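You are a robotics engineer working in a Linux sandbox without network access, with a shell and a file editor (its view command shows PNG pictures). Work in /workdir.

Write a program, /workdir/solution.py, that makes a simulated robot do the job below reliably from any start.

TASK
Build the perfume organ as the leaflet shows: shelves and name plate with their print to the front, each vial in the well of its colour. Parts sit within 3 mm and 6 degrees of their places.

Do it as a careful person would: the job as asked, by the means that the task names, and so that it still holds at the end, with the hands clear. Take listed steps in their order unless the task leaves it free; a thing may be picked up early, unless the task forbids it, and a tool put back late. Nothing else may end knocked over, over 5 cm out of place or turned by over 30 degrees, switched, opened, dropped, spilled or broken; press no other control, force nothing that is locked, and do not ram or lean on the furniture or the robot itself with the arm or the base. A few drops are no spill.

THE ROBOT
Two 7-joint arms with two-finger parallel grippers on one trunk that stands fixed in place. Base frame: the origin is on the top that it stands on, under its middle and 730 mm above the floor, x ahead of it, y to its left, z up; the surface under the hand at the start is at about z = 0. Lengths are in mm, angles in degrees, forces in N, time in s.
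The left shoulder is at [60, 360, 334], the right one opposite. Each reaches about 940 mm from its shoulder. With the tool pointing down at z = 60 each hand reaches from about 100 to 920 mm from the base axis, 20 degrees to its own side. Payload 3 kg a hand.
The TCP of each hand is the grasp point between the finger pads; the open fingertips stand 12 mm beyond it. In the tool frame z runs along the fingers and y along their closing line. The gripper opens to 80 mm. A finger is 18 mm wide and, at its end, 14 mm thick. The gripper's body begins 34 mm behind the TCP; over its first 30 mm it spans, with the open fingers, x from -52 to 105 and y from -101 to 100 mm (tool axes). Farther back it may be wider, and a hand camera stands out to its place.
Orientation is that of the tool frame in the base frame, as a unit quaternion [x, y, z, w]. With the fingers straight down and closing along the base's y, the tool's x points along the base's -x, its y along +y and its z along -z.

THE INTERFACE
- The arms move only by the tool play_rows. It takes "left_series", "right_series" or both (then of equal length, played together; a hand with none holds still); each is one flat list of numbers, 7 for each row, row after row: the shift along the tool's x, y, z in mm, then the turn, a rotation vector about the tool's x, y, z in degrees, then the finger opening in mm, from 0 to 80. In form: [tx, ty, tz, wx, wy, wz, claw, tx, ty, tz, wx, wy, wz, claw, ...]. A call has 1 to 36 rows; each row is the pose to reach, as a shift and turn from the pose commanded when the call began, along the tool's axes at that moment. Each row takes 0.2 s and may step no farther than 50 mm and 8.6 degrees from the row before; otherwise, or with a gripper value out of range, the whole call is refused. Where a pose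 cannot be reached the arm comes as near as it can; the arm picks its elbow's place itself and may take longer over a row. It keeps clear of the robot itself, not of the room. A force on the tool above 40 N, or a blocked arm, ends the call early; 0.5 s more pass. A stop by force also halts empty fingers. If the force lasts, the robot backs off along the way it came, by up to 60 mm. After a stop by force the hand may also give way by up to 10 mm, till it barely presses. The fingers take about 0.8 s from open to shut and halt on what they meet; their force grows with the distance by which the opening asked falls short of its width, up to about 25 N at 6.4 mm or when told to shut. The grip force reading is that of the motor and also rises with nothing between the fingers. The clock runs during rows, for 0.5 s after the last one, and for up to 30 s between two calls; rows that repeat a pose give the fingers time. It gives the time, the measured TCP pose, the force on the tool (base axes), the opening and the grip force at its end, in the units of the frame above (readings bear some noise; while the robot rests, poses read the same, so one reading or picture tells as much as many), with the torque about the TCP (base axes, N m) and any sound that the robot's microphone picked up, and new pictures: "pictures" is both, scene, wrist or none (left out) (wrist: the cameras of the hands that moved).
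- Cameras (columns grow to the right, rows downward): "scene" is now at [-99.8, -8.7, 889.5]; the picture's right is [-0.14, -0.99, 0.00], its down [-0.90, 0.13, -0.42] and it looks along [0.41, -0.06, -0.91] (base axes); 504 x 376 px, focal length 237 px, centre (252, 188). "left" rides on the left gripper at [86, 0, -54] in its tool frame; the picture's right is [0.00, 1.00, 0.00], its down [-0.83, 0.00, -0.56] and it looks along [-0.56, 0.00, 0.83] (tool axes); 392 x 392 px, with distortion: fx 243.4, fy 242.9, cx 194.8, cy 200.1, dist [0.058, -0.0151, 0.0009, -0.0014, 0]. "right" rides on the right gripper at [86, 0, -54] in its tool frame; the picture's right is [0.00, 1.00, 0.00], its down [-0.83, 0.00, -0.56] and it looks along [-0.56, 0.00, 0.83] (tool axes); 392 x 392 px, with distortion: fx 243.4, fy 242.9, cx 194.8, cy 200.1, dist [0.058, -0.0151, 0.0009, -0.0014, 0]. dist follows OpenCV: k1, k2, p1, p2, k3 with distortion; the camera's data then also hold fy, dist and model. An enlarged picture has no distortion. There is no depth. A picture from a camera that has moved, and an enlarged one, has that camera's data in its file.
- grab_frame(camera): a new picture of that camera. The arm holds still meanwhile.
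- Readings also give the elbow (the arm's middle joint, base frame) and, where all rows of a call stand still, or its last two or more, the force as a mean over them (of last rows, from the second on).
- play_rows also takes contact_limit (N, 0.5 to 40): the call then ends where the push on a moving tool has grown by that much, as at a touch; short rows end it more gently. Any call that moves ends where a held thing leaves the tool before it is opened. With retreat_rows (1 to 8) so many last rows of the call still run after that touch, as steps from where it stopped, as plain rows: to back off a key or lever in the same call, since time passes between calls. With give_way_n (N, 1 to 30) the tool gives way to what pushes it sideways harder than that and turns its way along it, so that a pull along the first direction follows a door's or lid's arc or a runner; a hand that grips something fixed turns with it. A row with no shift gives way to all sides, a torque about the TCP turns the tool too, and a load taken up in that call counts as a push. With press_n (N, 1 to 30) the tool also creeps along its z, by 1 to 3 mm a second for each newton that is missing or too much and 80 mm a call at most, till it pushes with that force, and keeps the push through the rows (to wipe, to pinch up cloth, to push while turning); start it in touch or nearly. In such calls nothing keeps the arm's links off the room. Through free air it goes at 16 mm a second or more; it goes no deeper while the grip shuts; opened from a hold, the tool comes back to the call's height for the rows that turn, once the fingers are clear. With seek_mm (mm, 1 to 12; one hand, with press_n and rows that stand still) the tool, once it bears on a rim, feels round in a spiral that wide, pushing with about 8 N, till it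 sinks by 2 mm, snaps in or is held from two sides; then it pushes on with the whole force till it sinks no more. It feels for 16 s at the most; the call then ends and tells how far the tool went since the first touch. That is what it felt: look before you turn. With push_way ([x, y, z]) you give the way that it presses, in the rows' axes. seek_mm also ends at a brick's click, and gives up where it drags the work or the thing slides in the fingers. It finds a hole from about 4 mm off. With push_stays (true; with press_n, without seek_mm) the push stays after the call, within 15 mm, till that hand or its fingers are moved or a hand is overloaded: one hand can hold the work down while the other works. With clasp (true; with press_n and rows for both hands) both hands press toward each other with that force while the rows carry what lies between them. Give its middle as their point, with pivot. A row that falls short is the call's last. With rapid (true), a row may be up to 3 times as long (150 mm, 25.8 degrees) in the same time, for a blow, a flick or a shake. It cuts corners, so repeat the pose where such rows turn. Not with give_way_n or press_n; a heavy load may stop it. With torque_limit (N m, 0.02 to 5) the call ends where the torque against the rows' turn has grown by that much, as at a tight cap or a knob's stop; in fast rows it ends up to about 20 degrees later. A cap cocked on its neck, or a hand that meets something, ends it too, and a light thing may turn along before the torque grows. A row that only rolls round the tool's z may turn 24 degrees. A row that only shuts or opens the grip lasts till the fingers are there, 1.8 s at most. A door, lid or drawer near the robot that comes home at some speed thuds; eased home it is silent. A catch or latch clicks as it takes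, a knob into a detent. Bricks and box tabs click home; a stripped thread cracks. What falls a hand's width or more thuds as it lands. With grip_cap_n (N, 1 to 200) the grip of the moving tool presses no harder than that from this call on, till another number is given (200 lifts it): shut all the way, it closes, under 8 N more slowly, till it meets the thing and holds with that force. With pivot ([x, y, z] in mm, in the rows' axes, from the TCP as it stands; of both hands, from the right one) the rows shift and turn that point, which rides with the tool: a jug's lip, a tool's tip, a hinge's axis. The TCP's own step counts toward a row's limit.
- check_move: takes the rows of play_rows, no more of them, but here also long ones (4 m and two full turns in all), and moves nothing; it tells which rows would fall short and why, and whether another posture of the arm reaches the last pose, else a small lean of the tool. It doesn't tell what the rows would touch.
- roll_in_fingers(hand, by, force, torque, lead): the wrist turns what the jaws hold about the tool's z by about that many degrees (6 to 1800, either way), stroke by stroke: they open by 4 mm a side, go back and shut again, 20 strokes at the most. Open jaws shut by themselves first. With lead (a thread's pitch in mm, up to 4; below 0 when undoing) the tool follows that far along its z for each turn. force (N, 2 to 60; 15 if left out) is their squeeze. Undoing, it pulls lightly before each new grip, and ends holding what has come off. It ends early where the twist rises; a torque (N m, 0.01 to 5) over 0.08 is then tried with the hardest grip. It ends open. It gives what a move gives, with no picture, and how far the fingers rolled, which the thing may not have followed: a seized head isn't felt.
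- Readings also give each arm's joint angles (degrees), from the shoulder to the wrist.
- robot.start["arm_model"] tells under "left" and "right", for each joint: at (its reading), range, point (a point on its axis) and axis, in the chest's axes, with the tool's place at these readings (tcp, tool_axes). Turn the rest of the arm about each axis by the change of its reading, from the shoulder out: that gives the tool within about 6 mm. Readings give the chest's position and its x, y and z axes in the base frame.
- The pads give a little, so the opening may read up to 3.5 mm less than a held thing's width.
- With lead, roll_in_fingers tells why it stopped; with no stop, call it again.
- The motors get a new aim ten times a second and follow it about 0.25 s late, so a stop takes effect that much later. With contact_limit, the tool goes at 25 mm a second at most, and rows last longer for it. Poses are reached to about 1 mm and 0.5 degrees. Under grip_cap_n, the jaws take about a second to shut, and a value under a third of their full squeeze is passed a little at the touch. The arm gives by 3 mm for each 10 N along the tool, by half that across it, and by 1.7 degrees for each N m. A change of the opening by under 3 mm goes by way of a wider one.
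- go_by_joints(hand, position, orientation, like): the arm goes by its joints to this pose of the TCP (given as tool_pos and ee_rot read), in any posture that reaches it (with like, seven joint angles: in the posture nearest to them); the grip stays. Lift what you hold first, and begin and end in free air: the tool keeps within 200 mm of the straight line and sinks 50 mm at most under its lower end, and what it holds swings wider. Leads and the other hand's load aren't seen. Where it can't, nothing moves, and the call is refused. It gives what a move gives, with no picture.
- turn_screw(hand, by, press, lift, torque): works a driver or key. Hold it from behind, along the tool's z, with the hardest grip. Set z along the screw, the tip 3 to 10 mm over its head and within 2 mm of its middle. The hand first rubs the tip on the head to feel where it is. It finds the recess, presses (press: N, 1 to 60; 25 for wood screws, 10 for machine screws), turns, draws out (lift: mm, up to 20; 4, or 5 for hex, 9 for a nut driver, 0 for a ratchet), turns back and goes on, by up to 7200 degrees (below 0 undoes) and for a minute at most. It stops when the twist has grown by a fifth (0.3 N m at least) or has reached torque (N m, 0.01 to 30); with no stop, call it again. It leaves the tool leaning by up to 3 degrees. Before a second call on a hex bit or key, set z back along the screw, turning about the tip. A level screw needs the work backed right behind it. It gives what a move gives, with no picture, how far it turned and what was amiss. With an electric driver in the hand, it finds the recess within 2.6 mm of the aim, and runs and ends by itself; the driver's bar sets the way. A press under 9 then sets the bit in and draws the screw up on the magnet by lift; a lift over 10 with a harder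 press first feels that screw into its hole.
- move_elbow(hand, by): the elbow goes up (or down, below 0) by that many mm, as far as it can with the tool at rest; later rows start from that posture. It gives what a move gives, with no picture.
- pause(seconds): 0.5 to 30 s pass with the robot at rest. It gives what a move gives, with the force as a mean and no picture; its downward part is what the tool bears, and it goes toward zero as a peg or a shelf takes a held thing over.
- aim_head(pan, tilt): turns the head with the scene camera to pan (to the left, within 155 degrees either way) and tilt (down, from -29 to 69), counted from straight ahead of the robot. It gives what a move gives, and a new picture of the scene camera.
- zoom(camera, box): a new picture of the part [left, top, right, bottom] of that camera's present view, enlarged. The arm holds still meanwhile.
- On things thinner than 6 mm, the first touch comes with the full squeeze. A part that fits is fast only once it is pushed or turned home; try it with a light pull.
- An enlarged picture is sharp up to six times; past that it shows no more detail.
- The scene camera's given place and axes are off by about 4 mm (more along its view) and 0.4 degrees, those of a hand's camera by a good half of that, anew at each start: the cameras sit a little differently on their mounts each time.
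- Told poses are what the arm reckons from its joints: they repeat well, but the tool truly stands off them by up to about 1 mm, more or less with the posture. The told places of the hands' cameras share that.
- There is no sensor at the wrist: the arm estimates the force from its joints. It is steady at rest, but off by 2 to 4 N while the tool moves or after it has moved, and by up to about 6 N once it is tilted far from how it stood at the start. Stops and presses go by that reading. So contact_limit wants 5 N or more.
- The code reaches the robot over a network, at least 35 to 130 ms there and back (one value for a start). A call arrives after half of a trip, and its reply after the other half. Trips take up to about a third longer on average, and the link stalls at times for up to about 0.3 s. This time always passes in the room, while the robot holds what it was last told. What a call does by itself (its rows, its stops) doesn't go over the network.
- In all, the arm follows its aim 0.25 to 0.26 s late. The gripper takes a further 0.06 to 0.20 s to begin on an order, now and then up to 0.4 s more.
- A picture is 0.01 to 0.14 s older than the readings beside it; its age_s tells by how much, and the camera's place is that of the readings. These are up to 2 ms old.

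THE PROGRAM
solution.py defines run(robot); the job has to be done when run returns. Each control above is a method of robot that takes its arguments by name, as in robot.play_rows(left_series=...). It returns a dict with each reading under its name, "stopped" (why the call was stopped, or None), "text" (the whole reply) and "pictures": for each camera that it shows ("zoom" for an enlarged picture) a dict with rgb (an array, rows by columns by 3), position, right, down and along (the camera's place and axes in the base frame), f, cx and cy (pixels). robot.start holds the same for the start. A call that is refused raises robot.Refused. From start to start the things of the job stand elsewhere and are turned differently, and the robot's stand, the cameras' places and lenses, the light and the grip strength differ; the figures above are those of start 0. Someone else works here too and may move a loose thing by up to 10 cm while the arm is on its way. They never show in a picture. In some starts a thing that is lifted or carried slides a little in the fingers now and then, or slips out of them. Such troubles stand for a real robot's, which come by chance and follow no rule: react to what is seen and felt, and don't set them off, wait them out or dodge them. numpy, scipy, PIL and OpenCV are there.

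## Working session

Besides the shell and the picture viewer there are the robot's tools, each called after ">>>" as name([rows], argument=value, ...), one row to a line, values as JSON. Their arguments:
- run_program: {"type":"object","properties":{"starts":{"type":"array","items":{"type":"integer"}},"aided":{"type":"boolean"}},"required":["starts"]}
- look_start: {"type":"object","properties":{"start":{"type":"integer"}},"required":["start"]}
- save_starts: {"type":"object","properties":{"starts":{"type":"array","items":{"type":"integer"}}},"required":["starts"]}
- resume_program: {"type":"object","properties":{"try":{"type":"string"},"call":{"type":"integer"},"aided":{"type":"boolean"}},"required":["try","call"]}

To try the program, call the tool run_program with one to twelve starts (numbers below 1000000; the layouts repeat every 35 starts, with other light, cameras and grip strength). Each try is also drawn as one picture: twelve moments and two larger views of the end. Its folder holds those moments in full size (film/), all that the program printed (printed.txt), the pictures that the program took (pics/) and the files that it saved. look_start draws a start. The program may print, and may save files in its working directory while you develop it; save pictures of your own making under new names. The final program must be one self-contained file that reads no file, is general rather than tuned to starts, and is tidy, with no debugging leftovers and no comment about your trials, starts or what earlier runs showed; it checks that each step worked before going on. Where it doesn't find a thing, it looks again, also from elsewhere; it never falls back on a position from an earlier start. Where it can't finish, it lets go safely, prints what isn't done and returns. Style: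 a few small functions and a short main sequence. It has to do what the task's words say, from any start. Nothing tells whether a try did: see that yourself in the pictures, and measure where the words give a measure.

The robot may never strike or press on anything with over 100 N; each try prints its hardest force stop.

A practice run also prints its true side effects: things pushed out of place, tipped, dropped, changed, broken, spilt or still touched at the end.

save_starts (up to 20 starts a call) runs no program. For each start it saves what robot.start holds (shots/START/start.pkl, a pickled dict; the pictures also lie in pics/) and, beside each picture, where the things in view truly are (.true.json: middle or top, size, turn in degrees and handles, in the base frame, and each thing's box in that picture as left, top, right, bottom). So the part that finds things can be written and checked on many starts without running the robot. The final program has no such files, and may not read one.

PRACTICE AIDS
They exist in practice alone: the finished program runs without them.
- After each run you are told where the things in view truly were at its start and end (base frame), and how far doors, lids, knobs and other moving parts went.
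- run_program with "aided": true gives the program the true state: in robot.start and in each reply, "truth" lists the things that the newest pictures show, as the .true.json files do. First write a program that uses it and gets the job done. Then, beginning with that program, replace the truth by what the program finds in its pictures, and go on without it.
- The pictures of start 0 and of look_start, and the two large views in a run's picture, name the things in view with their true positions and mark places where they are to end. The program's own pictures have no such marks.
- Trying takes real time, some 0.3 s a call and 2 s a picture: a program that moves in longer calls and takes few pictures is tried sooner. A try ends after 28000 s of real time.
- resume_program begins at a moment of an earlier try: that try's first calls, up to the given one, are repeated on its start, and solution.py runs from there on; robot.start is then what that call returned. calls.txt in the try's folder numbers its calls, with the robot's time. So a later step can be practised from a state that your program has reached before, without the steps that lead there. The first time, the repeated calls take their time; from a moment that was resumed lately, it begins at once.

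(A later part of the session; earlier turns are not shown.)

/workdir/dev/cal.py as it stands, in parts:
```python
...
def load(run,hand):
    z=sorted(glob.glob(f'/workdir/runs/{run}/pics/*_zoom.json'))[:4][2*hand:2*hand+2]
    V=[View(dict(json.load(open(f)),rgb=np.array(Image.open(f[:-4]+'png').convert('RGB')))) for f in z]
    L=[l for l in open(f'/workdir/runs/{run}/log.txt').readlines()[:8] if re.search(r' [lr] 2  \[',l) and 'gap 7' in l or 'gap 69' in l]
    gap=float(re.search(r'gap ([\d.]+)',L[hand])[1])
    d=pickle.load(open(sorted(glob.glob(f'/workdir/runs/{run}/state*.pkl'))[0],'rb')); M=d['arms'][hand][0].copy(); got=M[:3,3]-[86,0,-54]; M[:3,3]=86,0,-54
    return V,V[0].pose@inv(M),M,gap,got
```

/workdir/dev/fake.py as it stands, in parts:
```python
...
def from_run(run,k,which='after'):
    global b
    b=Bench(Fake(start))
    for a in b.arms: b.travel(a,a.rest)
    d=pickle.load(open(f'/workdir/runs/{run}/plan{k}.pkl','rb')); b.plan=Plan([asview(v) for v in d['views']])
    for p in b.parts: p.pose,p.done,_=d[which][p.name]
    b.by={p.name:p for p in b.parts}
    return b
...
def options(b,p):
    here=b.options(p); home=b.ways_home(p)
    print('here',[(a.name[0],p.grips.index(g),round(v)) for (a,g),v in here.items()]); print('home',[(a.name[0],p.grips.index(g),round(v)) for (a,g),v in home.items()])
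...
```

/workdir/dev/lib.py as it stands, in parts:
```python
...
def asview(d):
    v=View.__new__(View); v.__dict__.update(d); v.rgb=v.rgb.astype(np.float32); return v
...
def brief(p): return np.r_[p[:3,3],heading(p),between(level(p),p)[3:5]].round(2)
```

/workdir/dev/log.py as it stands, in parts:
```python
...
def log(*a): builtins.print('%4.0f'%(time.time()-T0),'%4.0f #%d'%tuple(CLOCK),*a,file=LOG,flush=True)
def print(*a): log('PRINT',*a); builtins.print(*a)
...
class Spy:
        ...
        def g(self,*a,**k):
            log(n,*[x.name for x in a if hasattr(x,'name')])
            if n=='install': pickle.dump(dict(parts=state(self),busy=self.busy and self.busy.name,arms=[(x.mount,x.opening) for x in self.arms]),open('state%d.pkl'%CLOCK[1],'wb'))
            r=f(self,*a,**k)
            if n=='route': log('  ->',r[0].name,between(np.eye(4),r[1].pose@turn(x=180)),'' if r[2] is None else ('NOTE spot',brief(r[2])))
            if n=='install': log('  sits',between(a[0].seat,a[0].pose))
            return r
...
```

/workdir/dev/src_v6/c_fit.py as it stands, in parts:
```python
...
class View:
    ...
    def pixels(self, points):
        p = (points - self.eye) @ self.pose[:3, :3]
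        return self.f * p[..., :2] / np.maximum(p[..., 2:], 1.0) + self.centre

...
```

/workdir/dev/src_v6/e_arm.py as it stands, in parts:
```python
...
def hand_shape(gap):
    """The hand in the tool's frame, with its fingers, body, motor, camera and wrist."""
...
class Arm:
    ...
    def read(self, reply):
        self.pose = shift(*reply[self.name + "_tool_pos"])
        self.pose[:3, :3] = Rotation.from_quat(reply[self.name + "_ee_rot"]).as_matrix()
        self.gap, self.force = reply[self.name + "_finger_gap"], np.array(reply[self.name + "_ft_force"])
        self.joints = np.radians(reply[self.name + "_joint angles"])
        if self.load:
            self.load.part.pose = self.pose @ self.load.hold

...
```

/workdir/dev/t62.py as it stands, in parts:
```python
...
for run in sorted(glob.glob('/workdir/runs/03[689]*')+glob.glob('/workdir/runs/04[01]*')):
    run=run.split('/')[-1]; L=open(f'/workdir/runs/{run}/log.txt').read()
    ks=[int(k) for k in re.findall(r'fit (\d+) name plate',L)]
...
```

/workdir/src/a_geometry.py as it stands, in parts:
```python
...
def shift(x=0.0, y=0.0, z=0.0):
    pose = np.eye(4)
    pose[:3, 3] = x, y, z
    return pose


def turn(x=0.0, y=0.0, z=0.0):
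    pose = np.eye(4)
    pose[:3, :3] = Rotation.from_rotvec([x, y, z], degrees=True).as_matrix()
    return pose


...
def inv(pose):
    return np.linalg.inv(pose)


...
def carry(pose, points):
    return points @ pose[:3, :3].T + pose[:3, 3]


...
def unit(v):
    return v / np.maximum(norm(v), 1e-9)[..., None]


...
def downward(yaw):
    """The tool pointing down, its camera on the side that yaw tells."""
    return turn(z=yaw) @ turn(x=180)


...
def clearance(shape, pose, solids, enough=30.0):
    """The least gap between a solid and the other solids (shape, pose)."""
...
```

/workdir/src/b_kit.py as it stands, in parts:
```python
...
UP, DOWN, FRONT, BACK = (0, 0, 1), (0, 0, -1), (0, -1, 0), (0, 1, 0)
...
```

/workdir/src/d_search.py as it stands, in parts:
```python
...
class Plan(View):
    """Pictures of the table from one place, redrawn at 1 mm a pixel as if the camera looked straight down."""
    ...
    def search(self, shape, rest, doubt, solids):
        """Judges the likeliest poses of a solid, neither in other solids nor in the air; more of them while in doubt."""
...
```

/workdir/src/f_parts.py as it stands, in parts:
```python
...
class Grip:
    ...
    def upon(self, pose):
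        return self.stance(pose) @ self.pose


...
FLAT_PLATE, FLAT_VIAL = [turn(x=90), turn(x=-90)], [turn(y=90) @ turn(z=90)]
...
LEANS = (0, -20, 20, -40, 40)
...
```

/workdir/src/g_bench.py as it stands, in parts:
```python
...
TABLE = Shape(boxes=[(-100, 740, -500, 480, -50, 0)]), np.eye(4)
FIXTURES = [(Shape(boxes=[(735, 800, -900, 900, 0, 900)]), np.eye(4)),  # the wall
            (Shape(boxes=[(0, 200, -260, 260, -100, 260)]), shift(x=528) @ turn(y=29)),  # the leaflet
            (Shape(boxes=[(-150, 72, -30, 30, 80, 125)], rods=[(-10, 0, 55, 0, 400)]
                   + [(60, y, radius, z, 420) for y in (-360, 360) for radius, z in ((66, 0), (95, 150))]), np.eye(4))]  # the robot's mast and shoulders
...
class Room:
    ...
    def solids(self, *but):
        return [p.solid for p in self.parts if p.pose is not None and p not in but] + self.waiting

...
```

```bash
cd /workdir; cat src/b_kit.py; cat src/d_search.py
```

```text
# ---------------------------------------------------------------- the kit
# A part's frame: the origin under its middle, x to the right as seen from the front, y to the back, z up.

BASE_TOP, SLOT_FLOOR, SIDE_X, SIDE_Y, PLATE_Y, PLATE_FLOOR = 16.0, 6.0, 95.0, 16.0, -72.0, 7.0
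STEP_Y, STEP_Z, PEG = (44.0, 0.0, -44.0), (82.0, 54.0, 26.0), 14.0
SHELF_TOP, WELL_X, WELL_FLOOR = 16.0, (-56.0, 0.0, 56.0), 6.0
VIAL_TOP, PLATE_TOP, TRAY_TOP = 68.0, 34.0, 12.0
LEAFLET = {"cream": ("yellow", "orange", "green"), "rose": ("pink", "purple", "white"),
           "teal": ("black", "red", "blue")}
COLOURS = {  # CIE Lab of a face that looks up, where the table is a grey of 170
    "table": (70, 0, 0), "tray": (59, 4, 15),
    "wood": (55, 6, 24), "walnut": (36, 4, 5), "slot": (14, 1, 1), "gold": (69, 2, 42), "enamel": (18, -4, 5),
    "cream": (82, -1, 11), "rose": (65, 19, 2), "teal": (39, -12, 2), "glass": (20, 9, 9),
    "yellow": (76, -2, 62), "orange": (55, 30, 47), "green": (57, -37, 30), "pink": (55, 42, -4), "white": (87, -1, 0),
    "purple": (38, 30, -36), "black": (22, 1, -1), "red": (46, 44, 25), "blue": (40, 11, -42)}
UP, DOWN, FRONT, BACK = (0, 0, 1), (0, 0, -1), (0, -1, 0), (0, 1, 0)


def patch(colour, normal, xs, ys, zs):
    return np.array([[*point, *normal, *COLOURS[colour]] for point in itertools.product(xs, ys, zs)])


def belt(colour, radius, zs):
    return np.vstack([patch(colour, (x / radius, y / radius, 0), [x], [y], zs) for x, y in circle(0, 0, 0, radius, 8)[:, :2]])


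def upright(x, y, z, half_x, half_z):
    return rectangle(x, z, y, half_x, half_z)[:, [0, 2, 1]]


def base_shape():
    slots = [rectangle(x, SIDE_Y, BASE_TOP, 4.5, 66.45) for x in (-SIDE_X, SIDE_X)]
    slots.append(rectangle(0, PLATE_Y, BASE_TOP, 70.45, 3.45))
    return Shape(boxes=[(-115, 115, -92, 92, 0, BASE_TOP)],
                 edges=[prism(rectangle(0, 0, 0, 114.9, 91.9), (0, 0, BASE_TOP), 5.0), *map(loop, slots)],
                 spots=[patch("walnut", UP, (0, -108, -55, 55, 108), (0, -85, 85), [BASE_TOP]),
                        patch("slot", UP, (-SIDE_X, SIDE_X), (-40, 16, 72), [BASE_TOP]),
                        patch("slot", UP, (-60, -20, 20, 60), [PLATE_Y], [BASE_TOP])])


def side_shape():
    steps = list(zip(STEP_Y, STEP_Z))
    profile = [(-4, -66, 0), (-4, 66, 0)] + [(-4, y + d, z) for y, z in steps for d in (22, -22)]
    return Shape(boxes=[(-4, 4, y - 22, 66, 0, z) for y, z in steps],
                 rods=[(0, y, 3.5, z, z + PEG - 2.5) for y, z in steps], edges=[prism(profile, (8, 0, 0), 2.5)],
                 spots=[patch("wood", UP, [0], (y - 14, y + 14), [z]) for y, z in steps]
                 + [patch("wood", (x / 4, 0, 0), [x], [y], (15, z - 5)) for y, z in steps for x in (-4, 4)])


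def shelf_shape(colour):
    rims = [circle(x, 0, SHELF_TOP, 14.3) for x in WELL_X]
    rims += [circle(x, 0, z, 4.25, 12) for x in (-SIDE_X, SIDE_X) for z in (0.5, SHELF_TOP)]
    prints = [loop(upright(x, -21, 7.85, 22.1, 5.1), 4.0) for x in WELL_X]
    wells = list(zip(WELL_X, LEAFLET[colour]))
    return Shape(boxes=[(-108, 108, -21, 21, 0.5, SHELF_TOP)],
                 edges=[prism(rectangle(0, 0, 0.5, 108, 21), (0, 0, SHELF_TOP - 0.5), 4.0), *rims, *prints],
                 spots=[patch(colour, UP, (28, -28, -80, 80, -103, 103), (-14, 14), [SHELF_TOP]),
                        patch(colour, DOWN, (0, -56, 56, -80, 80), (0, -14, 14), [0.5]), patch(colour, BACK, WELL_X, [21], [8])]
                 + [patch(hue, FRONT, [x], [-21], [8]) for x, hue in wells]
                 + [patch(hue, UP, [x], [0], [SHELF_TOP - 5]) for x, hue in wells])


def vial_shape(colour):
    rings = ((1.2, 13.35), (9, 13.7), (43, 13.7), (52.2, 10.55), (67, 10.55), (VIAL_TOP, 9.5))
    return Shape(rods=[(0, 0, 13.7, 1, 44), (0, 0, 10.55, 52.2, 67)], edges=[circle(0, 0, z, r, 32) for z, r in rings],
                 spots=[patch(colour, UP, (-4.5, 4.5), (-4.5, 4.5), [VIAL_TOP]), belt(colour, 10.55, [60]),
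                        belt(colour, 13.7, [36]), belt("glass", 13.0, [46.5])])


def plate_shape():
    ends = [line((x, -2, PLATE_TOP), (x, 2, PLATE_TOP), 0.6) for x in (-69.8, 69.8)]
    xs, frame = (0, -64, -43, -21, 21, 43, 64), loop(upright(0, -3, 22, 68.3, 10.7))
    return Shape(boxes=[(-70, 70, -3, 3, 0, PLATE_TOP)],
                 edges=[prism(rectangle(0, 0, 0, 69.8, 2.85), (0, 0, PLATE_TOP), 2.0), *ends, frame[frame[:, 2] > 12]],
                 spots=[patch("gold", UP, xs, [0], [PLATE_TOP]), patch("gold", BACK, xs, [3], [22]),
                        patch("enamel", FRONT, xs, [-3], (15, 28.5))])


# ---------------------------------------------------------------- searching the table for a part

FAR, NEAR, WIDE = 660, 20, 540
SURE = 1.55  # the merit from which a pose is beyond doubt


def to_lab(rgb):
    return cv2.cvtColor(np.clip(rgb / 255, 0, 1).astype(np.float32), cv2.COLOR_RGB2Lab)


def tint(lab):
    """Colours in a space where shade changes the first number alone."""
    light = lab[..., :1] + 16
    return np.concatenate([30 * np.log(light), 70 * lab[..., 1:] / light], -1)


class Plan(View):
    """Pictures of the table from one place, redrawn at 1 mm a pixel as if the camera looked straight down."""

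    def __init__(self, views):
        x, y, z = views[0].eye
        super().__init__(dict(rgb=np.full((FAR - NEAR, 2 * WIDE, 3), 170.0), position=(x, y, z), right=(0, -1, 0),
                              down=(-1, 0, 0), along=(0, 0, -1), f=z, cx=WIDE - y, cy=FAR - x))
        rows, columns = np.indices(self.rgb.shape[:2]) + 0.5
        table = np.dstack([FAR - rows, WIDE - columns, 0 * rows])
        for view in views:
            pixels = view.pixels(table)
            shown = view.shows(pixels, 1)
            rgb = sample(view.rgb, pixels)[shown]
            grey = rgb[(np.ptp(rgb, axis=1) < 0.2 * rgb.max(1)) & (rgb.sum(1) > np.percentile(rgb.sum(1), 40))]
            self.rgb[shown] = rgb * 170 / np.median(grey, axis=0)
        self.grid = table[30::3, 40:-40:3].reshape(-1, 3)
        self.tints = tint(to_lab(cv2.GaussianBlur(self.rgb, (0, 0), 1.0)))
        slopes = cv2.Sobel(self.tints, -1, 1, 0) + 1j * cv2.Sobel(self.tints, -1, 0, 1)
        twice = (slopes ** 2).sum(2)
        twice /= np.abs(twice) + 50
        self.grain = cv2.GaussianBlur(np.dstack([twice.real, twice.imag]).astype(np.float32), (0, 0), 1.5)

    def bare(self, points, height=0.0):
        """Whether the bare table, or a bare tray at its height, shows at all these points."""
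        pixels = self.pixels(points * [1, 1, 0] + [0, 0, height])
        off = np.abs(sample(self.tints, pixels) - tint(np.array(COLOURS["tray" if height else "table"], float))).max(1) > 6.5
        return self.shows(pixels).all() and off.mean() < (0.01 if height else 0.04)

    def colour_match(self, spots, pose, moves):
        """How well the spots that face the camera have their colours (0 to 1), for each shift of the pose."""
        points, normals = carry(pose, spots[:, :3]) + moves[:, None], spots[:, 3:6] @ pose[:3, :3].T
        facing = np.clip(4 * unit(self.eye - points[:, 0]) @ normals.T - 0.4, 0, 1)
        expected = tint(spots[:, 6:]) - np.outer(1 - np.clip(normals[:, 2], 0, 1), [10, 0, 0])
        seen, hue = sample(self.tints, self.pixels(points)), expected * [0, 1, 1]
        paler = np.clip(((seen - expected) * hue).sum(2) / ((hue ** 2).sum(1) + 1), -0.22, 0.1)
        miss = ((seen - expected - paler[..., None] * hue) ** 2).sum(2)
        return (facing / (1 + miss / 80)).sum(1) / (facing.sum(1) + 1e-6)

    def edge_match(self, edges, pose, moves):
        """How well level edges lie along the picture's edges (-1 to 1), for each shift of the pose."""
        x, y, _ = (edges[:, 3:] @ pose[:3, :3].T).T
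        grain = sample(self.grain, self.pixels(carry(pose, edges[:, :3]) + moves[:, None]))
        return (grain * np.c_[x * x - y * y, -2 * x * y]).sum(2).mean(1)

    def guesses(self, shape, rest):
        """Scores and likely poses of a solid that lies in the resting pose, somewhere and somehow turned."""
        on_top = lambda rows: in_sight(carry(rest, rows[:, :3]) + [0, 0, 5], np.array([0, 0, 3000.0]), [(shape, rest)])
        edges = shape.outline(carry(inv(rest), np.array([1, 0, 3000.0])))
        edges = edges[(np.abs(edges[:, 3:] @ rest[2, :3]) < 0.5) & on_top(edges)]
        spots = shape.spots[on_top(shape.spots)]
        anchor = spots[[np.argmax(spots[:, :3] @ rest[2, :3] + 1000 * spots[:, 3:6] @ rest[2, :3])]]
        edges, spots = (rows[np.linspace(0, len(rows) - 1, min(48, len(rows))).astype(int)] for rows in (edges, spots))
        rest = shift(*-carry(rest, anchor[0, :3])[:2]) @ rest
        match = np.hstack([self.colour_match(anchor, rest, some) for some in np.array_split(self.grid, 4)])
        moves = self.grid[np.argsort(-match)[:np.clip((match > 0.55).sum(), 200, 12000)]]
        for yaw in range(0, 360, 3) if len(shape.boxes) or rest[2, 2] < 0.9 else [-90]:
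            pose = turn(z=yaw) @ rest
            colour = self.colour_match(spots, pose, moves)
            keep = np.argsort(-colour)[:len(moves) // 3]
            score = colour[keep] + self.edge_match(edges, pose, moves[keep])
            yield from ((score[k], shift(*moves[keep[k]]) @ pose) for k in np.argsort(-score)[:40])

    def judge(self, shape, guess, doubt, solids):
        """A merit and the fitted pose. The merit is 0 unless edges and colours show, and no like solid shows there."""
        pose, share = fit(shape, guess, [self], doubt, solids)
        spots = spots_in_sight(shape, pose, self, solids)
        colour = self.colour_match(spots, pose, np.zeros((1, 3)))[0] if len(spots) else 0
        likes = [pose] + [place for other, place in solids if np.array_equal(other.corners, shape.corners)]
        middles = self.pixels(np.array([carry(place, shape.middle) for place in likes]))
        shown = share > 0.5 and colour > 0.35 and (norm(middles[1:] - middles[0]) > 15).all()
        return shown * (share + colour + hue_match(shape, pose, [self], solids)), pose

    def search(self, shape, rest, doubt, solids):
        """Judges the likeliest poses of a solid, neither in other solids nor in the air; more of them while in doubt."""
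        tried, count = [], 30
        for _, guess in sorted(self.guesses(shape, rest), key=lambda g: -g[0])[:1500]:
            inside = carry(guess, shape.blocks.mean(2))
            if len(tried) < count and all(norm(between(guess, other)) > 10 for other in tried) \
                    and all(other.distance(carry(inv(pose), inside)).min() > 1 for other, pose in solids):
                tried.append(guess)
                merit, pose = self.judge(shape, guess, doubt, solids)
                aloft = carry(pose, shape.corners)[:, 2].min() > 35
                if -6 < clearance(shape, pose, solids) < (10 if aloft else np.inf):
                    count = 8 if merit > SURE else count
                    yield merit, pose

    def locate(self, shape, rests, doubt, solids, before=None):
        """The best merit and pose of a solid. The pose it had before stands unless another fits clearly better;
        the resting poses after the first count only where that one leaves doubt."""
        found = [(0 if before is None else 1.12 * self.judge(shape, before, spread(3, 1), solids)[0], before),
                 *self.search(shape, rests[0], doubt, solids)]
        for rest in rests[1:] if max(merit for merit, _ in found) < SURE else ():
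            fallen = abs(rest[2, 2]) < 0.5
            found += self.search(shape, rest, spread(5, (9, 5, 3)) if fallen else doubt + spread((0, 0, 6), 0), solids)
        return max(found, key=lambda judged: judged[0])


def spots_in_sight(shape, pose, view, solids):
    points, normals = carry(pose, shape.spots[:, :3]), shape.spots[:, 3:6] @ pose[:3, :3].T
    facing = (unit(view.eye - points) * normals).sum(1) > 0.2
    return shape.spots[facing & view.shows(view.pixels(points))
                       & in_sight(points + 5.5 * normals, view.eye, [(shape, pose), *solids])]


def hue_match(shape, pose, views, solids):
    """How far the hues differ from spot to spot as they should; glare and a colour cast do not change its sign."""
    matches = []
    for view in views:
        spots = spots_in_sight(shape, pose, view, solids)
        if len(spots):
            pixels = view.pixels(carry(pose, spots[:, :3]))[:, None] + [[0, 0], [1, 0], [-1, 0], [0, 1], [0, -1]]
            seen, meant = (v[:, 1:] - v[:, 1:].mean(0) for v in (tint(to_lab(sample(view.rgb, pixels)).mean(1)), tint(spots[:, 6:])))
            matches.append((seen * meant).sum() / ((meant ** 2).sum() + 2000))
    return np.mean(matches or [0])
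```

```bash
cd /workdir; cat src/c_fit.py; for s in 18 36 40 41 43 44 45 54; do echo == $s; grep -h "NOTE DROP\|GIVEN UP" runs/043_start$s/log.txt | cut -c1-90; done
```

```text
# ---------------------------------------------------------------- fitting a solid to the edges in pictures

def sample(image, pixels):
    at = (pixels - 0.5).astype(np.float32).reshape(len(pixels), -1, 2)
    return cv2.remap(image, at, None, cv2.INTER_LINEAR, borderMode=cv2.BORDER_REPLICATE).reshape(*pixels.shape[:-1], -1)


class View:
    """A picture without distortion and the pose of its camera (x right, y down, z along)."""

    def __init__(self, picture):
        self.rgb = picture["rgb"].astype(np.float32)
        self.f, self.centre = picture["f"], np.array([picture["cx"], picture["cy"]])
        self.size = np.array(self.rgb.shape[1::-1])
        self.pose = shift(*picture["position"])
        self.pose[:3, :3] = Rotation.from_matrix(np.array([picture[k] for k in ("right", "down", "along")]).T).as_matrix()

    @property
    def eye(self):
        return self.pose[:3, 3]

    def pixels(self, points):
        p = (points - self.eye) @ self.pose[:3, :3]
        return self.f * p[..., :2] / np.maximum(p[..., 2:], 1.0) + self.centre

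    def shows(self, pixels, margin=3):
        return ((pixels > margin) & (pixels < self.size - margin)).all(-1)


class Camera:
    def __init__(self, robot, name, picture):
        self.robot, self.name, self.whole = robot, name, View(picture)

    def enlarge(self, pose, points, margin=14):
        """A new picture of the part of the view that holds the points, the camera being at that pose."""
        self.whole.pose, size = pose, self.whole.size
        pixels = np.clip(self.whole.pixels(points), 0, size)
        half = size * np.clip(((np.ptp(pixels, axis=0) / 2 + margin) / size).max(), 1 / 12, 0.5)
        middle = np.clip((pixels.min(0) + pixels.max(0)) / 2, half, size - half)
        reply = self.robot.zoom(camera=self.name, box=[float(v) for v in (*(middle - half), *(middle + half))])
        return View(dict(reply["pictures"]["zoom"], position=pose[:3, 3]))


def spread(shifts, turns):
    """The covariance of a pose whose shifts and turns are in doubt by that much."""
    return np.diag(np.r_[np.ones(3) * shifts, np.ones(3) * turns] ** 2)


def in_sight(points, eye, solids):
    """Which points no solid (shape, pose) hides from the eye."""
    rays = points[:, None] + unit(eye - points)[:, None] * np.r_[1.2, 2.5:20:2.5, 20:220:4.0][:, None]
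    seen = np.ones(len(points), bool)
    for shape, pose in solids:
        local = carry(inv(pose), rays)
        near = ((local > shape.corners.min(0)) & (local < shape.corners.max(0))).all(-1)
        near &= norm(rays - points[:, None]) < norm(eye - points)[:, None] - 25
        seen[np.nonzero(near)[0][shape.distance(local[near]) < -0.05]] = False
    return seen


def telling_edges(shape, pose, view, solids):
    """The solid's edge samples that show in the view on their own: their places on it, pixels and directions."""
    outline = shape.outline(carry(inv(pose), view.eye))
    points = carry(pose, outline[:, :3])
    keep = view.shows(view.pixels(points))
    keep[keep] = in_sight(points[keep], view.eye, [(shape, pose), *solids])
    outline, points = outline[keep], points[keep]
    at = view.pixels(points)
    along = unit(view.pixels(points + 0.1 * outline[:, 3:] @ pose[:3, :3].T) - at)
    pitch = 2.7 * view.f / norm(points - view.eye)
    pairs = cKDTree(at).query_pairs(3.5 + pitch.max(initial=0), output_type="ndarray")
    i, j = np.vstack([pairs, pairs[:, ::-1]]).T
    lengthwise, across = (np.abs(((at[j] - at[i]) * way).sum(1)) for way in (along[i], along[i, ::-1] * [1, -1]))
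    abreast = (lengthwise < pitch[i]) & (np.abs((along[i] * along[j]).sum(1)) > 0.98) & (norm(points[j] - points[i]) > 4)
    keep = points[:, 2] > min(TRAY_TOP + 0.5, carry(pose, shape.corners)[:, 2].max() - 3)
    keep[i[abreast & (across > 0.8) & (across < 3.5)]] = False
    return outline[keep, :3], at[keep], along[keep]


class Scan:
    """The contrast across each edge sample of a solid, and how the samples move with its pose."""

    def __init__(self, shape, pose, view, solids, reach_mm):
        self.local, self.at, along = telling_edges(shape, pose, view, solids)
        self.view, self.across = view, along[:, ::-1] * [1, -1]
        self.scale = view.f / norm(carry(pose, shape.middle) - view.eye)
        self.reach = int(np.clip(reach_mm * self.scale, 5, 90))
        about = shift(*shape.middle)
        self.slopes = np.array([self.moved(pose @ about @ step(1e-2 * e) @ inv(about)) for e in np.eye(6)]).T * 1e2
        if len(self.at):
            offsets = np.arange(-self.reach, self.reach + 1)[:, None, None] * self.across[:, None, None]
            strip = sample(view.rgb, self.at[:, None, None] + offsets + np.arange(-2, 3)[:, None] * along[:, None, None])
            self.change = norm(gaussian_filter1d(strip.mean(2), 1.0, axis=1, order=1))
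            self.contrast = self.change / (self.change + 1.5 + 0.03 * gaussian_filter1d(strip.mean((2, 3)), 2.0, axis=1))

    def moved(self, pose):
        return ((self.view.pixels(carry(pose, self.local)) - self.at) * self.across).sum(1)

    def agreement(self, sixes, blur):
        """The summed contrast under the samples for each of many small steps of the pose."""
        spread = gaussian_filter1d(maximum_filter1d(self.contrast, 2 * int(blur) + 1, axis=1), max(blur, 0.5), axis=1)
        index = np.clip(np.rint(sixes @ self.slopes.T).astype(int) + self.reach, 0, 2 * self.reach)
        return spread[np.arange(len(spread)), index].sum(1)

    def nearest_edges(self):
        """Offset (px) and contrast of the best edge close to each sample."""
        c, rows = self.change, np.arange(len(self.change))
        peak = (c[:, 1:-1] >= c[:, :-2]) & (c[:, 1:-1] > c[:, 2:])
        offsets = np.arange(1 - self.reach, self.reach)
        k = np.argmax(peak * self.contrast[:, 1:-1] / (1 + (offsets / 3.0) ** 2), 1) + 1
        a, b, d = c[rows, k - 1], c[rows, k], c[rows, k + 1]
        return k - self.reach + 0.5 * (a - d) / np.minimum(a - 2 * b + d, -1e-6), self.contrast[rows, k] * peak[rows, k - 1]


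def fit(shape, guess, views, doubt, solids=()):
    """The pose near the guess at which the solid's edges lie on those in the views, and the share of them that do.
    doubt is the covariance of the guess, in the solid's axes about its middle."""
    about = shift(*shape.middle)
    rng = np.random.default_rng(0)
    sigma = np.sqrt(np.diag(doubt))
    reach = 2.5 * (sigma[:3].max() + np.radians(sigma[3:].max()) * norm(shape.corners - shape.middle).max())
    scans = [s for s in (Scan(shape, guess, v, solids, reach) for v in views) if len(s.at)]
    if sum(len(s.at) for s in scans) < 12:
        return guess, 0.0
    trust = np.linalg.inv(doubt)
    six, cloud = np.zeros(6), doubt * 1.5
    for _ in range(7):
        sixes = np.vstack([six, rng.multivariate_normal(six, cloud, 1500)])
        blurs = [0.25 * np.sqrt(np.mean((s.slopes @ cloud * s.slopes).sum(1))) for s in scans]
        score = sum(s.agreement(sixes, b) for s, b in zip(scans, blurs)) - 0.5 * (sixes @ trust * sixes).sum(1)
        best = sixes[np.argsort(-score)[:40]]
        six, cloud = best[:10].mean(0), np.cov(best.T) + cloud * 0.02
    for tolerance in (2.5, 1.5, 1.0):
        pose = guess @ about @ step(six) @ inv(about)
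        scans = [s for s in (Scan(shape, pose, v, solids, 0) for v in views) if len(s.at)]
        if not scans:
            return guess, 0.0
        slopes = np.vstack([s.slopes for s in scans])
        offsets, contrast = np.hstack([s.nearest_edges() for s in scans])
        change = np.zeros(6)
        for _ in range(8):
            miss = offsets - slopes @ change
            weight = contrast ** 2 / (1 + (miss / tolerance) ** 2) ** 2
            change = np.linalg.solve(slopes.T * weight @ slopes + trust, slopes.T * weight @ offsets - trust @ six)
        six = six + change
    close = np.abs(miss) < 1.0 + 0.25 * np.mean([s.scale for s in scans])
    return guess @ about @ step(six) @ inv(about), float(np.mean(close & (contrast > 0.3)))
== 18
 709  482 #367 NOTE DROP orange vial [ 429.2 -171.4  114.9  -33.5    0.1]
 913  637 #489 NOTE DROP pink vial [328.1 -67.7 119.6  54.3   0.3]
1279  851 #635 NOTE DROP white vial [356.4 -34.2 163.6 150.4   0.2]
1514  970 #713 NOTE DROP black vial [ 418.5 -133.8   74.9   -4.3    0.3]
== 36
 587  396 #326 NOTE DROP orange vial [ 441.5 -274.6   97.8  -88.1    0.2]
1050  690 #550 NOTE DROP purple vial [388.6 -43.7 128.9 -90.8   0.4]
1376  813 #644 PRINT GIVEN UP purple vial
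1500  937 #714 NOTE DROP black vial [ 431.8 -254.9  140.2  -87.4    0. ]
1834 1173 #871 NOTE DROP red vial [342.1 -44.3  96.6 -90.6   0.2]
1968 1216 #908 PRINT GIVEN UP black vial
2052 1216 #932 PRINT GIVEN UP red vial
== 40
 661  468 #323 NOTE DROP yellow vial [ 326.5 -145.3   98.7 -152.6    0.5]
1057  741 #536 NOTE DROP pink vial [ 408.9 -162.9   61.1 -130.2    0.2]
1272  896 #658 NOTE DROP white vial [ 358.2 -187.7  165.4 -122.7    0.2]
1450 1004 #737 NOTE DROP black vial [ 385.3 -147.2   75.7  178.2    0.4]
1543 1066 #774 NOTE DROP red vial [365.5 164.3  89.6 -14.6   0.1]
1703 1185 #842 PRINT GIVEN UP black vial
1846 1301 #922 NOTE DROP blue vial [ 365.5 -291.6   64.2  -93.4    0.1]
== 41
 628  427 #311 NOTE DROP yellow vial [ 381.5 -111.6  108.   -86.6    0.4]
 843  440 #341 PRINT GIVEN UP yellow vial
1204  764 #541 NOTE DROP white vial [ 383.3 -135.2   88.3  -85.7    0.6]
1388  834 #579 NOTE DROP red vial [ 199.1 -159.7   62.   -21.7    0.3]
== 43
1070  766 #646 NOTE DROP blue vial [ 257.4   -9.   191.2 -166.4    0.3]
1397  950 #754 PRINT GIVEN UP blue vial
== 44
 621  436 #331 NOTE DROP orange vial [ 448.6 -199.1  114.6  -93.4    0.3]
1166  733 #440 PRINT GIVEN UP orange vial
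1223  777 #467 NOTE DROP green vial [422.6 -92.3 149.5 -91.2   0.4]
1398  886 #544 NOTE DROP pink vial [ 437.  -119.3  189.6  -94.     0.2]
1560  999 #622 NOTE DROP purple vial [ 338.4 -204.1   67.8  -93.8    0. ]
== 45
 830  613 #447 NOTE DROP green vial [ 293.2 -268.3   64.7  -87.7    0.3]
1248  904 #702 NOTE DROP red vial [ 306.1 -182.8   48.7  -86.9    0.1]
== 54
 592  391 #290 NOTE DROP yellow vial [ 378.1 -208.1  115.  -109.2    0.2]
 694  459 #327 NOTE DROP black vial [ 357.3 -122.1   89.8  -58.2    0.3]
 934  620 #427 NOTE DROP orange vial [ 448.8 -202.   104.  -102.4    0.1]
1146  633 #458 PRINT GIVEN UP orange vial
1274  795 #529 NOTE DROP pink vial [424.2  46.7 162.4 -92.1   0.1]
1477  806 #559 PRINT GIVEN UP pink vial
1596  955 #629 NOTE DROP white vial [ 373.  -232.2   53.5 -106.9    0.3]
2306 1397 #910 PRINT GIVEN UP black vial
2357 1443 #941 NOTE DROP red vial [ 323.9 -154.8   51.3 -106.4    0.7]
2473 1553 #1009 PRINT GIVEN UP red vial
```

```bash
cd /workdir/dev; cat > t67.py <<'E'
from lib import *
cases=[('043_start36','purple'),('043_start36','black'),('043_start36','red'),('043_start40','black'),('043_start41','yellow'),('043_start43','blue'),('043_start44','orange'),('043_start54','orange'),('043_start54','pink'),('043_start54','red')]
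import re
ims=[]
for run,c in cases:
    L=open(f'/workdir/runs/{run}/log.txt').read().split('\n')
    i=next(k for k,l in enumerate(L) if 'NOTE DROP '+c in l); j=next(k for k,l in enumerate(L) if 'GIVEN UP '+c in l)
    ks=[int(l.split()[-1]) for l in L[i:j] if re.search(r'#\d+ survey \d+',l)]
    k=ks[-1]
    d=pickle.load(open(f'/workdir/runs/{run}/plan{k}.pkl','rb')); t=d['truth'][c+' essence vial']; base=d['after']['base'][0]
    est=d['after'][c+' vial'][0]
    print(run,c,ks,'true mid in base',carry(inv(base),np.array(t['centre'])).round(),'yaw',t['yaw'],'tilt',t['tilt'],'| est',None if est is None else (carry(inv(base)@est,np.array([0,0,34.])).round(),(inv(base)@est)[:3,2].round(2)),'base',brief(base)[:4])
    P=Plan([asview(v) for v in d['views']]); u,v=P.pixels(np.array(t['centre'],float)).astype(int)
    im=cv2.resize(np.clip(P.rgb,0,255).astype(np.uint8)[max(0,v-75):v+75,u-75:u+75],(300,300),interpolation=cv2.INTER_CUBIC); cv2.putText(im,run[4:]+' '+c,(4,16),0,.55,(255,255,0),2); ims.append(im)
cv2.imwrite('m.png',np.vstack([np.hstack(ims[:5]),np.hstack(ims[5:])])[...,::-1])
E
python3 t67.py
```

```text
043_start36 purple [5, 6, 7, 8] true mid in base [-19.   0.  88.] yaw -161.0 tilt 89 | est (array([-18.,  -0.,  86.]), array([-0.94, -0.34,  0.04])) base [374.33 -13.62   0.81 -91.25]
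043_start36 black [10, 11, 12, 13] true mid in base [-86. -26.  60.] yaw 174.0 tilt 90 | est (array([-87., -25.,  57.]), array([-1.  ,  0.04,  0.04])) base [374.47 -13.84   0.53 -91.07]
043_start36 red [11, 12, 13, 14, 15, 16] true mid in base [-17. -30.  62.] yaw -122.0 tilt 71 | est (array([-14., -31.,  61.]), array([-0.99,  0.1 ,  0.03])) base [374.47 -13.84   0.53 -91.07]
043_start40 black [6, 7, 8] true mid in base [-122.  -68.   28.] yaw 173.0 tilt 60 | est (array([-127.,  -68.,   22.]), array([ 0.95, -0.21,  0.23])) base [305.22 -10.56   0.34  96.53]
043_start41 yellow [3, 4, 5] true mid in base [131. -28.  13.] yaw -79.0 tilt 90 | est (array([128., -35.,  20.]), array([ 0.05, -1.  ,  0.02])) base [374.26  12.8    0.75 -82.26]
043_start43 blue [2, 3, 4] true mid in base [ 47. -24.  74.] yaw -162.0 tilt 17 | est (array([ 58., -24., 111.]), array([-0.03, -0.09,  1.  ])) base [ 317.54  -21.6    -0.02 -166.4 ]
043_start44 orange [2, 3, 4] true mid in base [119. 119.  14.] yaw -39.0 tilt 90 | est (array([126., 118.,  20.]), array([-0.8 ,  0.61, -0.02])) base [379.52 -10.31  -0.14 -90.26]
043_start54 orange [4, 5, 6] true mid in base [145.  -9.  12.] yaw 109.0 tilt 90 | est (array([144., -13.,  19.]), array([ 0.36, -0.93,  0.03])) base [404.68  -9.37   1.43 -91.95]
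043_start54 pink [8, 9, 10] true mid in base [-55. -21.  74.] yaw -60.0 tilt 162 | est (array([-56.,  21.,  28.]), array([-0.14, -0.99,  0.06])) base [406.49  -9.18   0.1  -92.1 ]
043_start54 red [18, 19, 20] true mid in base [131. -80.  12.] yaw -110.0 tilt 90 | est (array([ 115., -126.,   40.]), array([0., 0., 1.])) base [405.35  -9.05   1.52 -91.8 ]
```

View /workdir/dev/m.png

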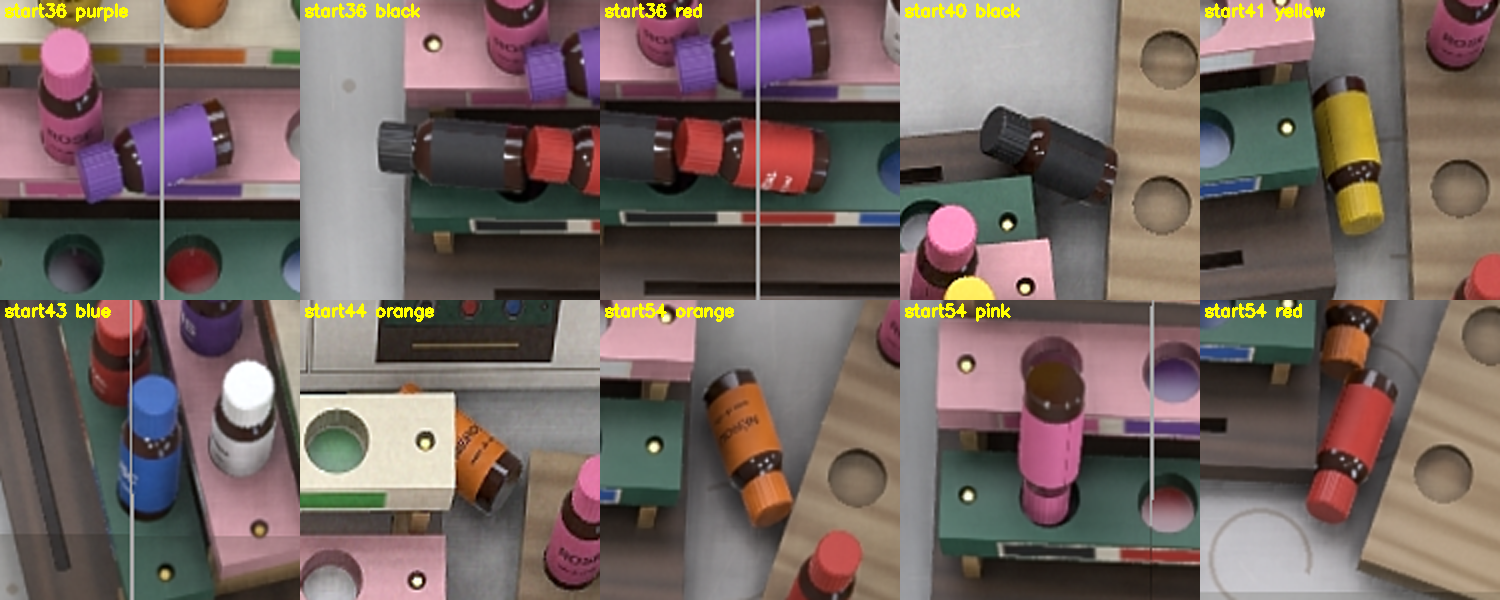

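```bash
cd /workdir/dev; cat > t68.py <<'E'
from fake import *
import fake
cases=[('043_start36','purple',5),('043_start36','black',10),('043_start36','red',16),('043_start41','yellow',5),('043_start44','orange',4),('043_start54','orange',6),('043_start54','red',20)]
F=FLAT_VIAL[0]
def G(z,width,yaw,lean,up=0,side=0,roll=0):
    return Grip(shift(z=z)@inv(F)@shift(y=side,z=.3+abs(lean)/9+up)@turn(x=roll)@downward(yaw)@turn(y=lean),width,min(80,width+12),0,homing=False,flat=F)
FAM={'now':[G(z,27.4,y,l) for z in (22,11,34) for y in (0,180) for l in LEANS]+[G(34,68,y,l) for y in (90,-90) for l in LEANS],
 'ends high':[G(34,68,y,l,up=11) for y in (90,-90) for l in LEANS],
 'ends high side':[G(34,68,y,l,up=11,side=s) for y in (90,-90) for l in LEANS for s in (-6,6)],
 'ends high 55':[G(34,68,y,l,up=8) for y in (90,-90) for l in (-55,55)],
 'across high':[G(z,27.4,y,l,up=8) for z in (22,11,34) for y in (0,180) for l in LEANS],
 'cap':[G(61,21,y,l,up=u) for y in (0,180) for l in LEANS for u in (0,8)],
 'roll':[G(z,27.4,y,l,up=6,roll=r) for z in (22,11,34) for y in (0,180) for l in LEANS for r in (-20,20)],
 'lean60':[G(z,27.4,y,l) for z in (8,22,38) for y in (0,180) for l in (-60,60)]}
if __name__=='__main__':
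  for run,c,k in cases:
    b=from_run(run,k); d=pickle.load(open(f'/workdir/runs/{run}/plan{k}.pkl','rb')); t=d['truth'][c+' essence vial']; p=b.by[c+' vial']
    if p.pose is not None and abs(p.pose[2,2])<.5: ax=p.pose[:3,2]
    else: ax=b.base.pose[:3,:3]@unit(np.array([-.3,-1,0]))
    p.pose=shift(*t['centre'])@turn(z=np.degrees(np.arctan2(ax[1],ax[0])))@F@shift(z=-34); p.pose[2,3]=max(p.pose[2,3],13.7)
    loose=[q for q in b.parts if not q.done and q is not p]
    print(run,c)
    for n,gs in FAM.items():
        p.grips=gs; o=b.options(p); o2=b.options(p,loose)
        others=b.solids(p,*loose)+FIXTURES+[TABLE]
        print('   %-15s'%n,len(o),len(o2),'best gap %.1f'%max(clearance(hand_shape(g.opening),g.upon(p.pose),others,8) for g in gs))
E
python3 t68.py
```

```text
043_start36 purple
   now             2 2 best gap 2.0
   ends high       6 6 best gap 7.2
   ends high side  8 14 best gap 8.0
   ends high 55    2 2 best gap 5.0
   across high     0 0 best gap -6.9
   cap             0 6 best gap 4.5
   roll            0 0 best gap -3.9
   lean60          0 0 best gap -7.2Traceback (most recent call last):
  File "/workdir/dev/t68.py", line 17, in <module>
    b=from_run(run,k); d=pickle.load(open(f'/workdir/runs/{run}/plan{k}.pkl','rb')); t=d['truth'][c+' essence vial']; p=b.by[c+' vial']
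  File "/workdir/dev/fake.py", line 28, in from_run
    for p in b.parts: p.pose,p.done,_=d[which][p.name]
                                      ~~~~~~~~^^^^^^^^
KeyError: 'purple vial'
```

```bash
cd /workdir/dev; sed -i "s/    for p in b.parts: p.pose,p.done,_=d\[which\]\[p.name\]/    for p in b.parts: p.pose,p.done,_=d[which].get(p.name,(None,False,None))/" fake.py; python3 t68.py
```

```text
043_start36 purple
   now             2 2 best gap 2.0
   ends high       6 6 best gap 7.2
   ends high side  8 14 best gap 8.0
   ends high 55    2 2 best gap 5.0
   across high     0 0 best gap -6.9
   cap             0 6 best gap 4.5
   roll            0 0 best gap -3.9
   lean60          0 0 best gap -7.2
043_start36 black
   now             15 50 best gap 8.0
   ends high       11 13 best gap 8.0
   ends high side  23 26 best gap 8.0
   ends high 55    1 1 best gap 8.0
   across high     10 48 best gap 8.0
   cap             19 25 best gap 8.0
   roll            31 63 best gap 8.0
   lean60          3 3 best gap 8.0
043_start36 red
   now             6 6 best gap 4.2
   ends high       6 6 best gap 8.0
   ends high side  10 10 best gap 8.0
   ends high 55    2 2 best gap 4.4
   across high     0 0 best gap -12.2
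   cap             0 0 best gap -12.3
   roll            0 0 best gap -6.5
   lean60          0 0 best gap -21.0
043_start41 yellow
   now             0 0 best gap 0.9
   ends high       0 6 best gap 5.5
   ends high side  0 11 best gap 7.6
   ends high 55    0 2 best gap 4.8
   across high     0 0 best gap -6.6
   cap             0 0 best gap -5.0
   roll            0 0 best gap -7.0
   lean60          0 0 best gap -7.6
043_start44 orange
   now             0 0 best gap -8.7
   ends high       0 0 best gap -11.7
   ends high side  0 0 best gap -11.4
   ends high 55    0 0 best gap -34.9
   across high     0 0 best gap -12.2
   cap             0 0 best gap -21.8
   roll            0 0 best gap -9.2
   lean60          0 0 best gap -3.9
043_start54 orange
   now             0 0 best gap 0.1
   ends high       0 2 best gap 3.4
   ends high side  0 6 best gap 6.1
   ends high 55    0 1 best gap 3.1
   across high     0 0 best gap -4.1
   cap             2 6 best gap 5.7
   roll            0 0 best gap 0.2
   lean60          0 0 best gap -3.3
043_start54 red
   now             7 7 best gap 3.8
   ends high       9 9 best gap 8.0
   ends high side  16 16 best gap 8.0
   ends high 55    2 2 best gap 8.0
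   across high     0 0 best gap -5.8
   cap             0 0 best gap -0.4
   roll            0 0 best gap 0.5
   lean60          0 0 best gap -7.6
```

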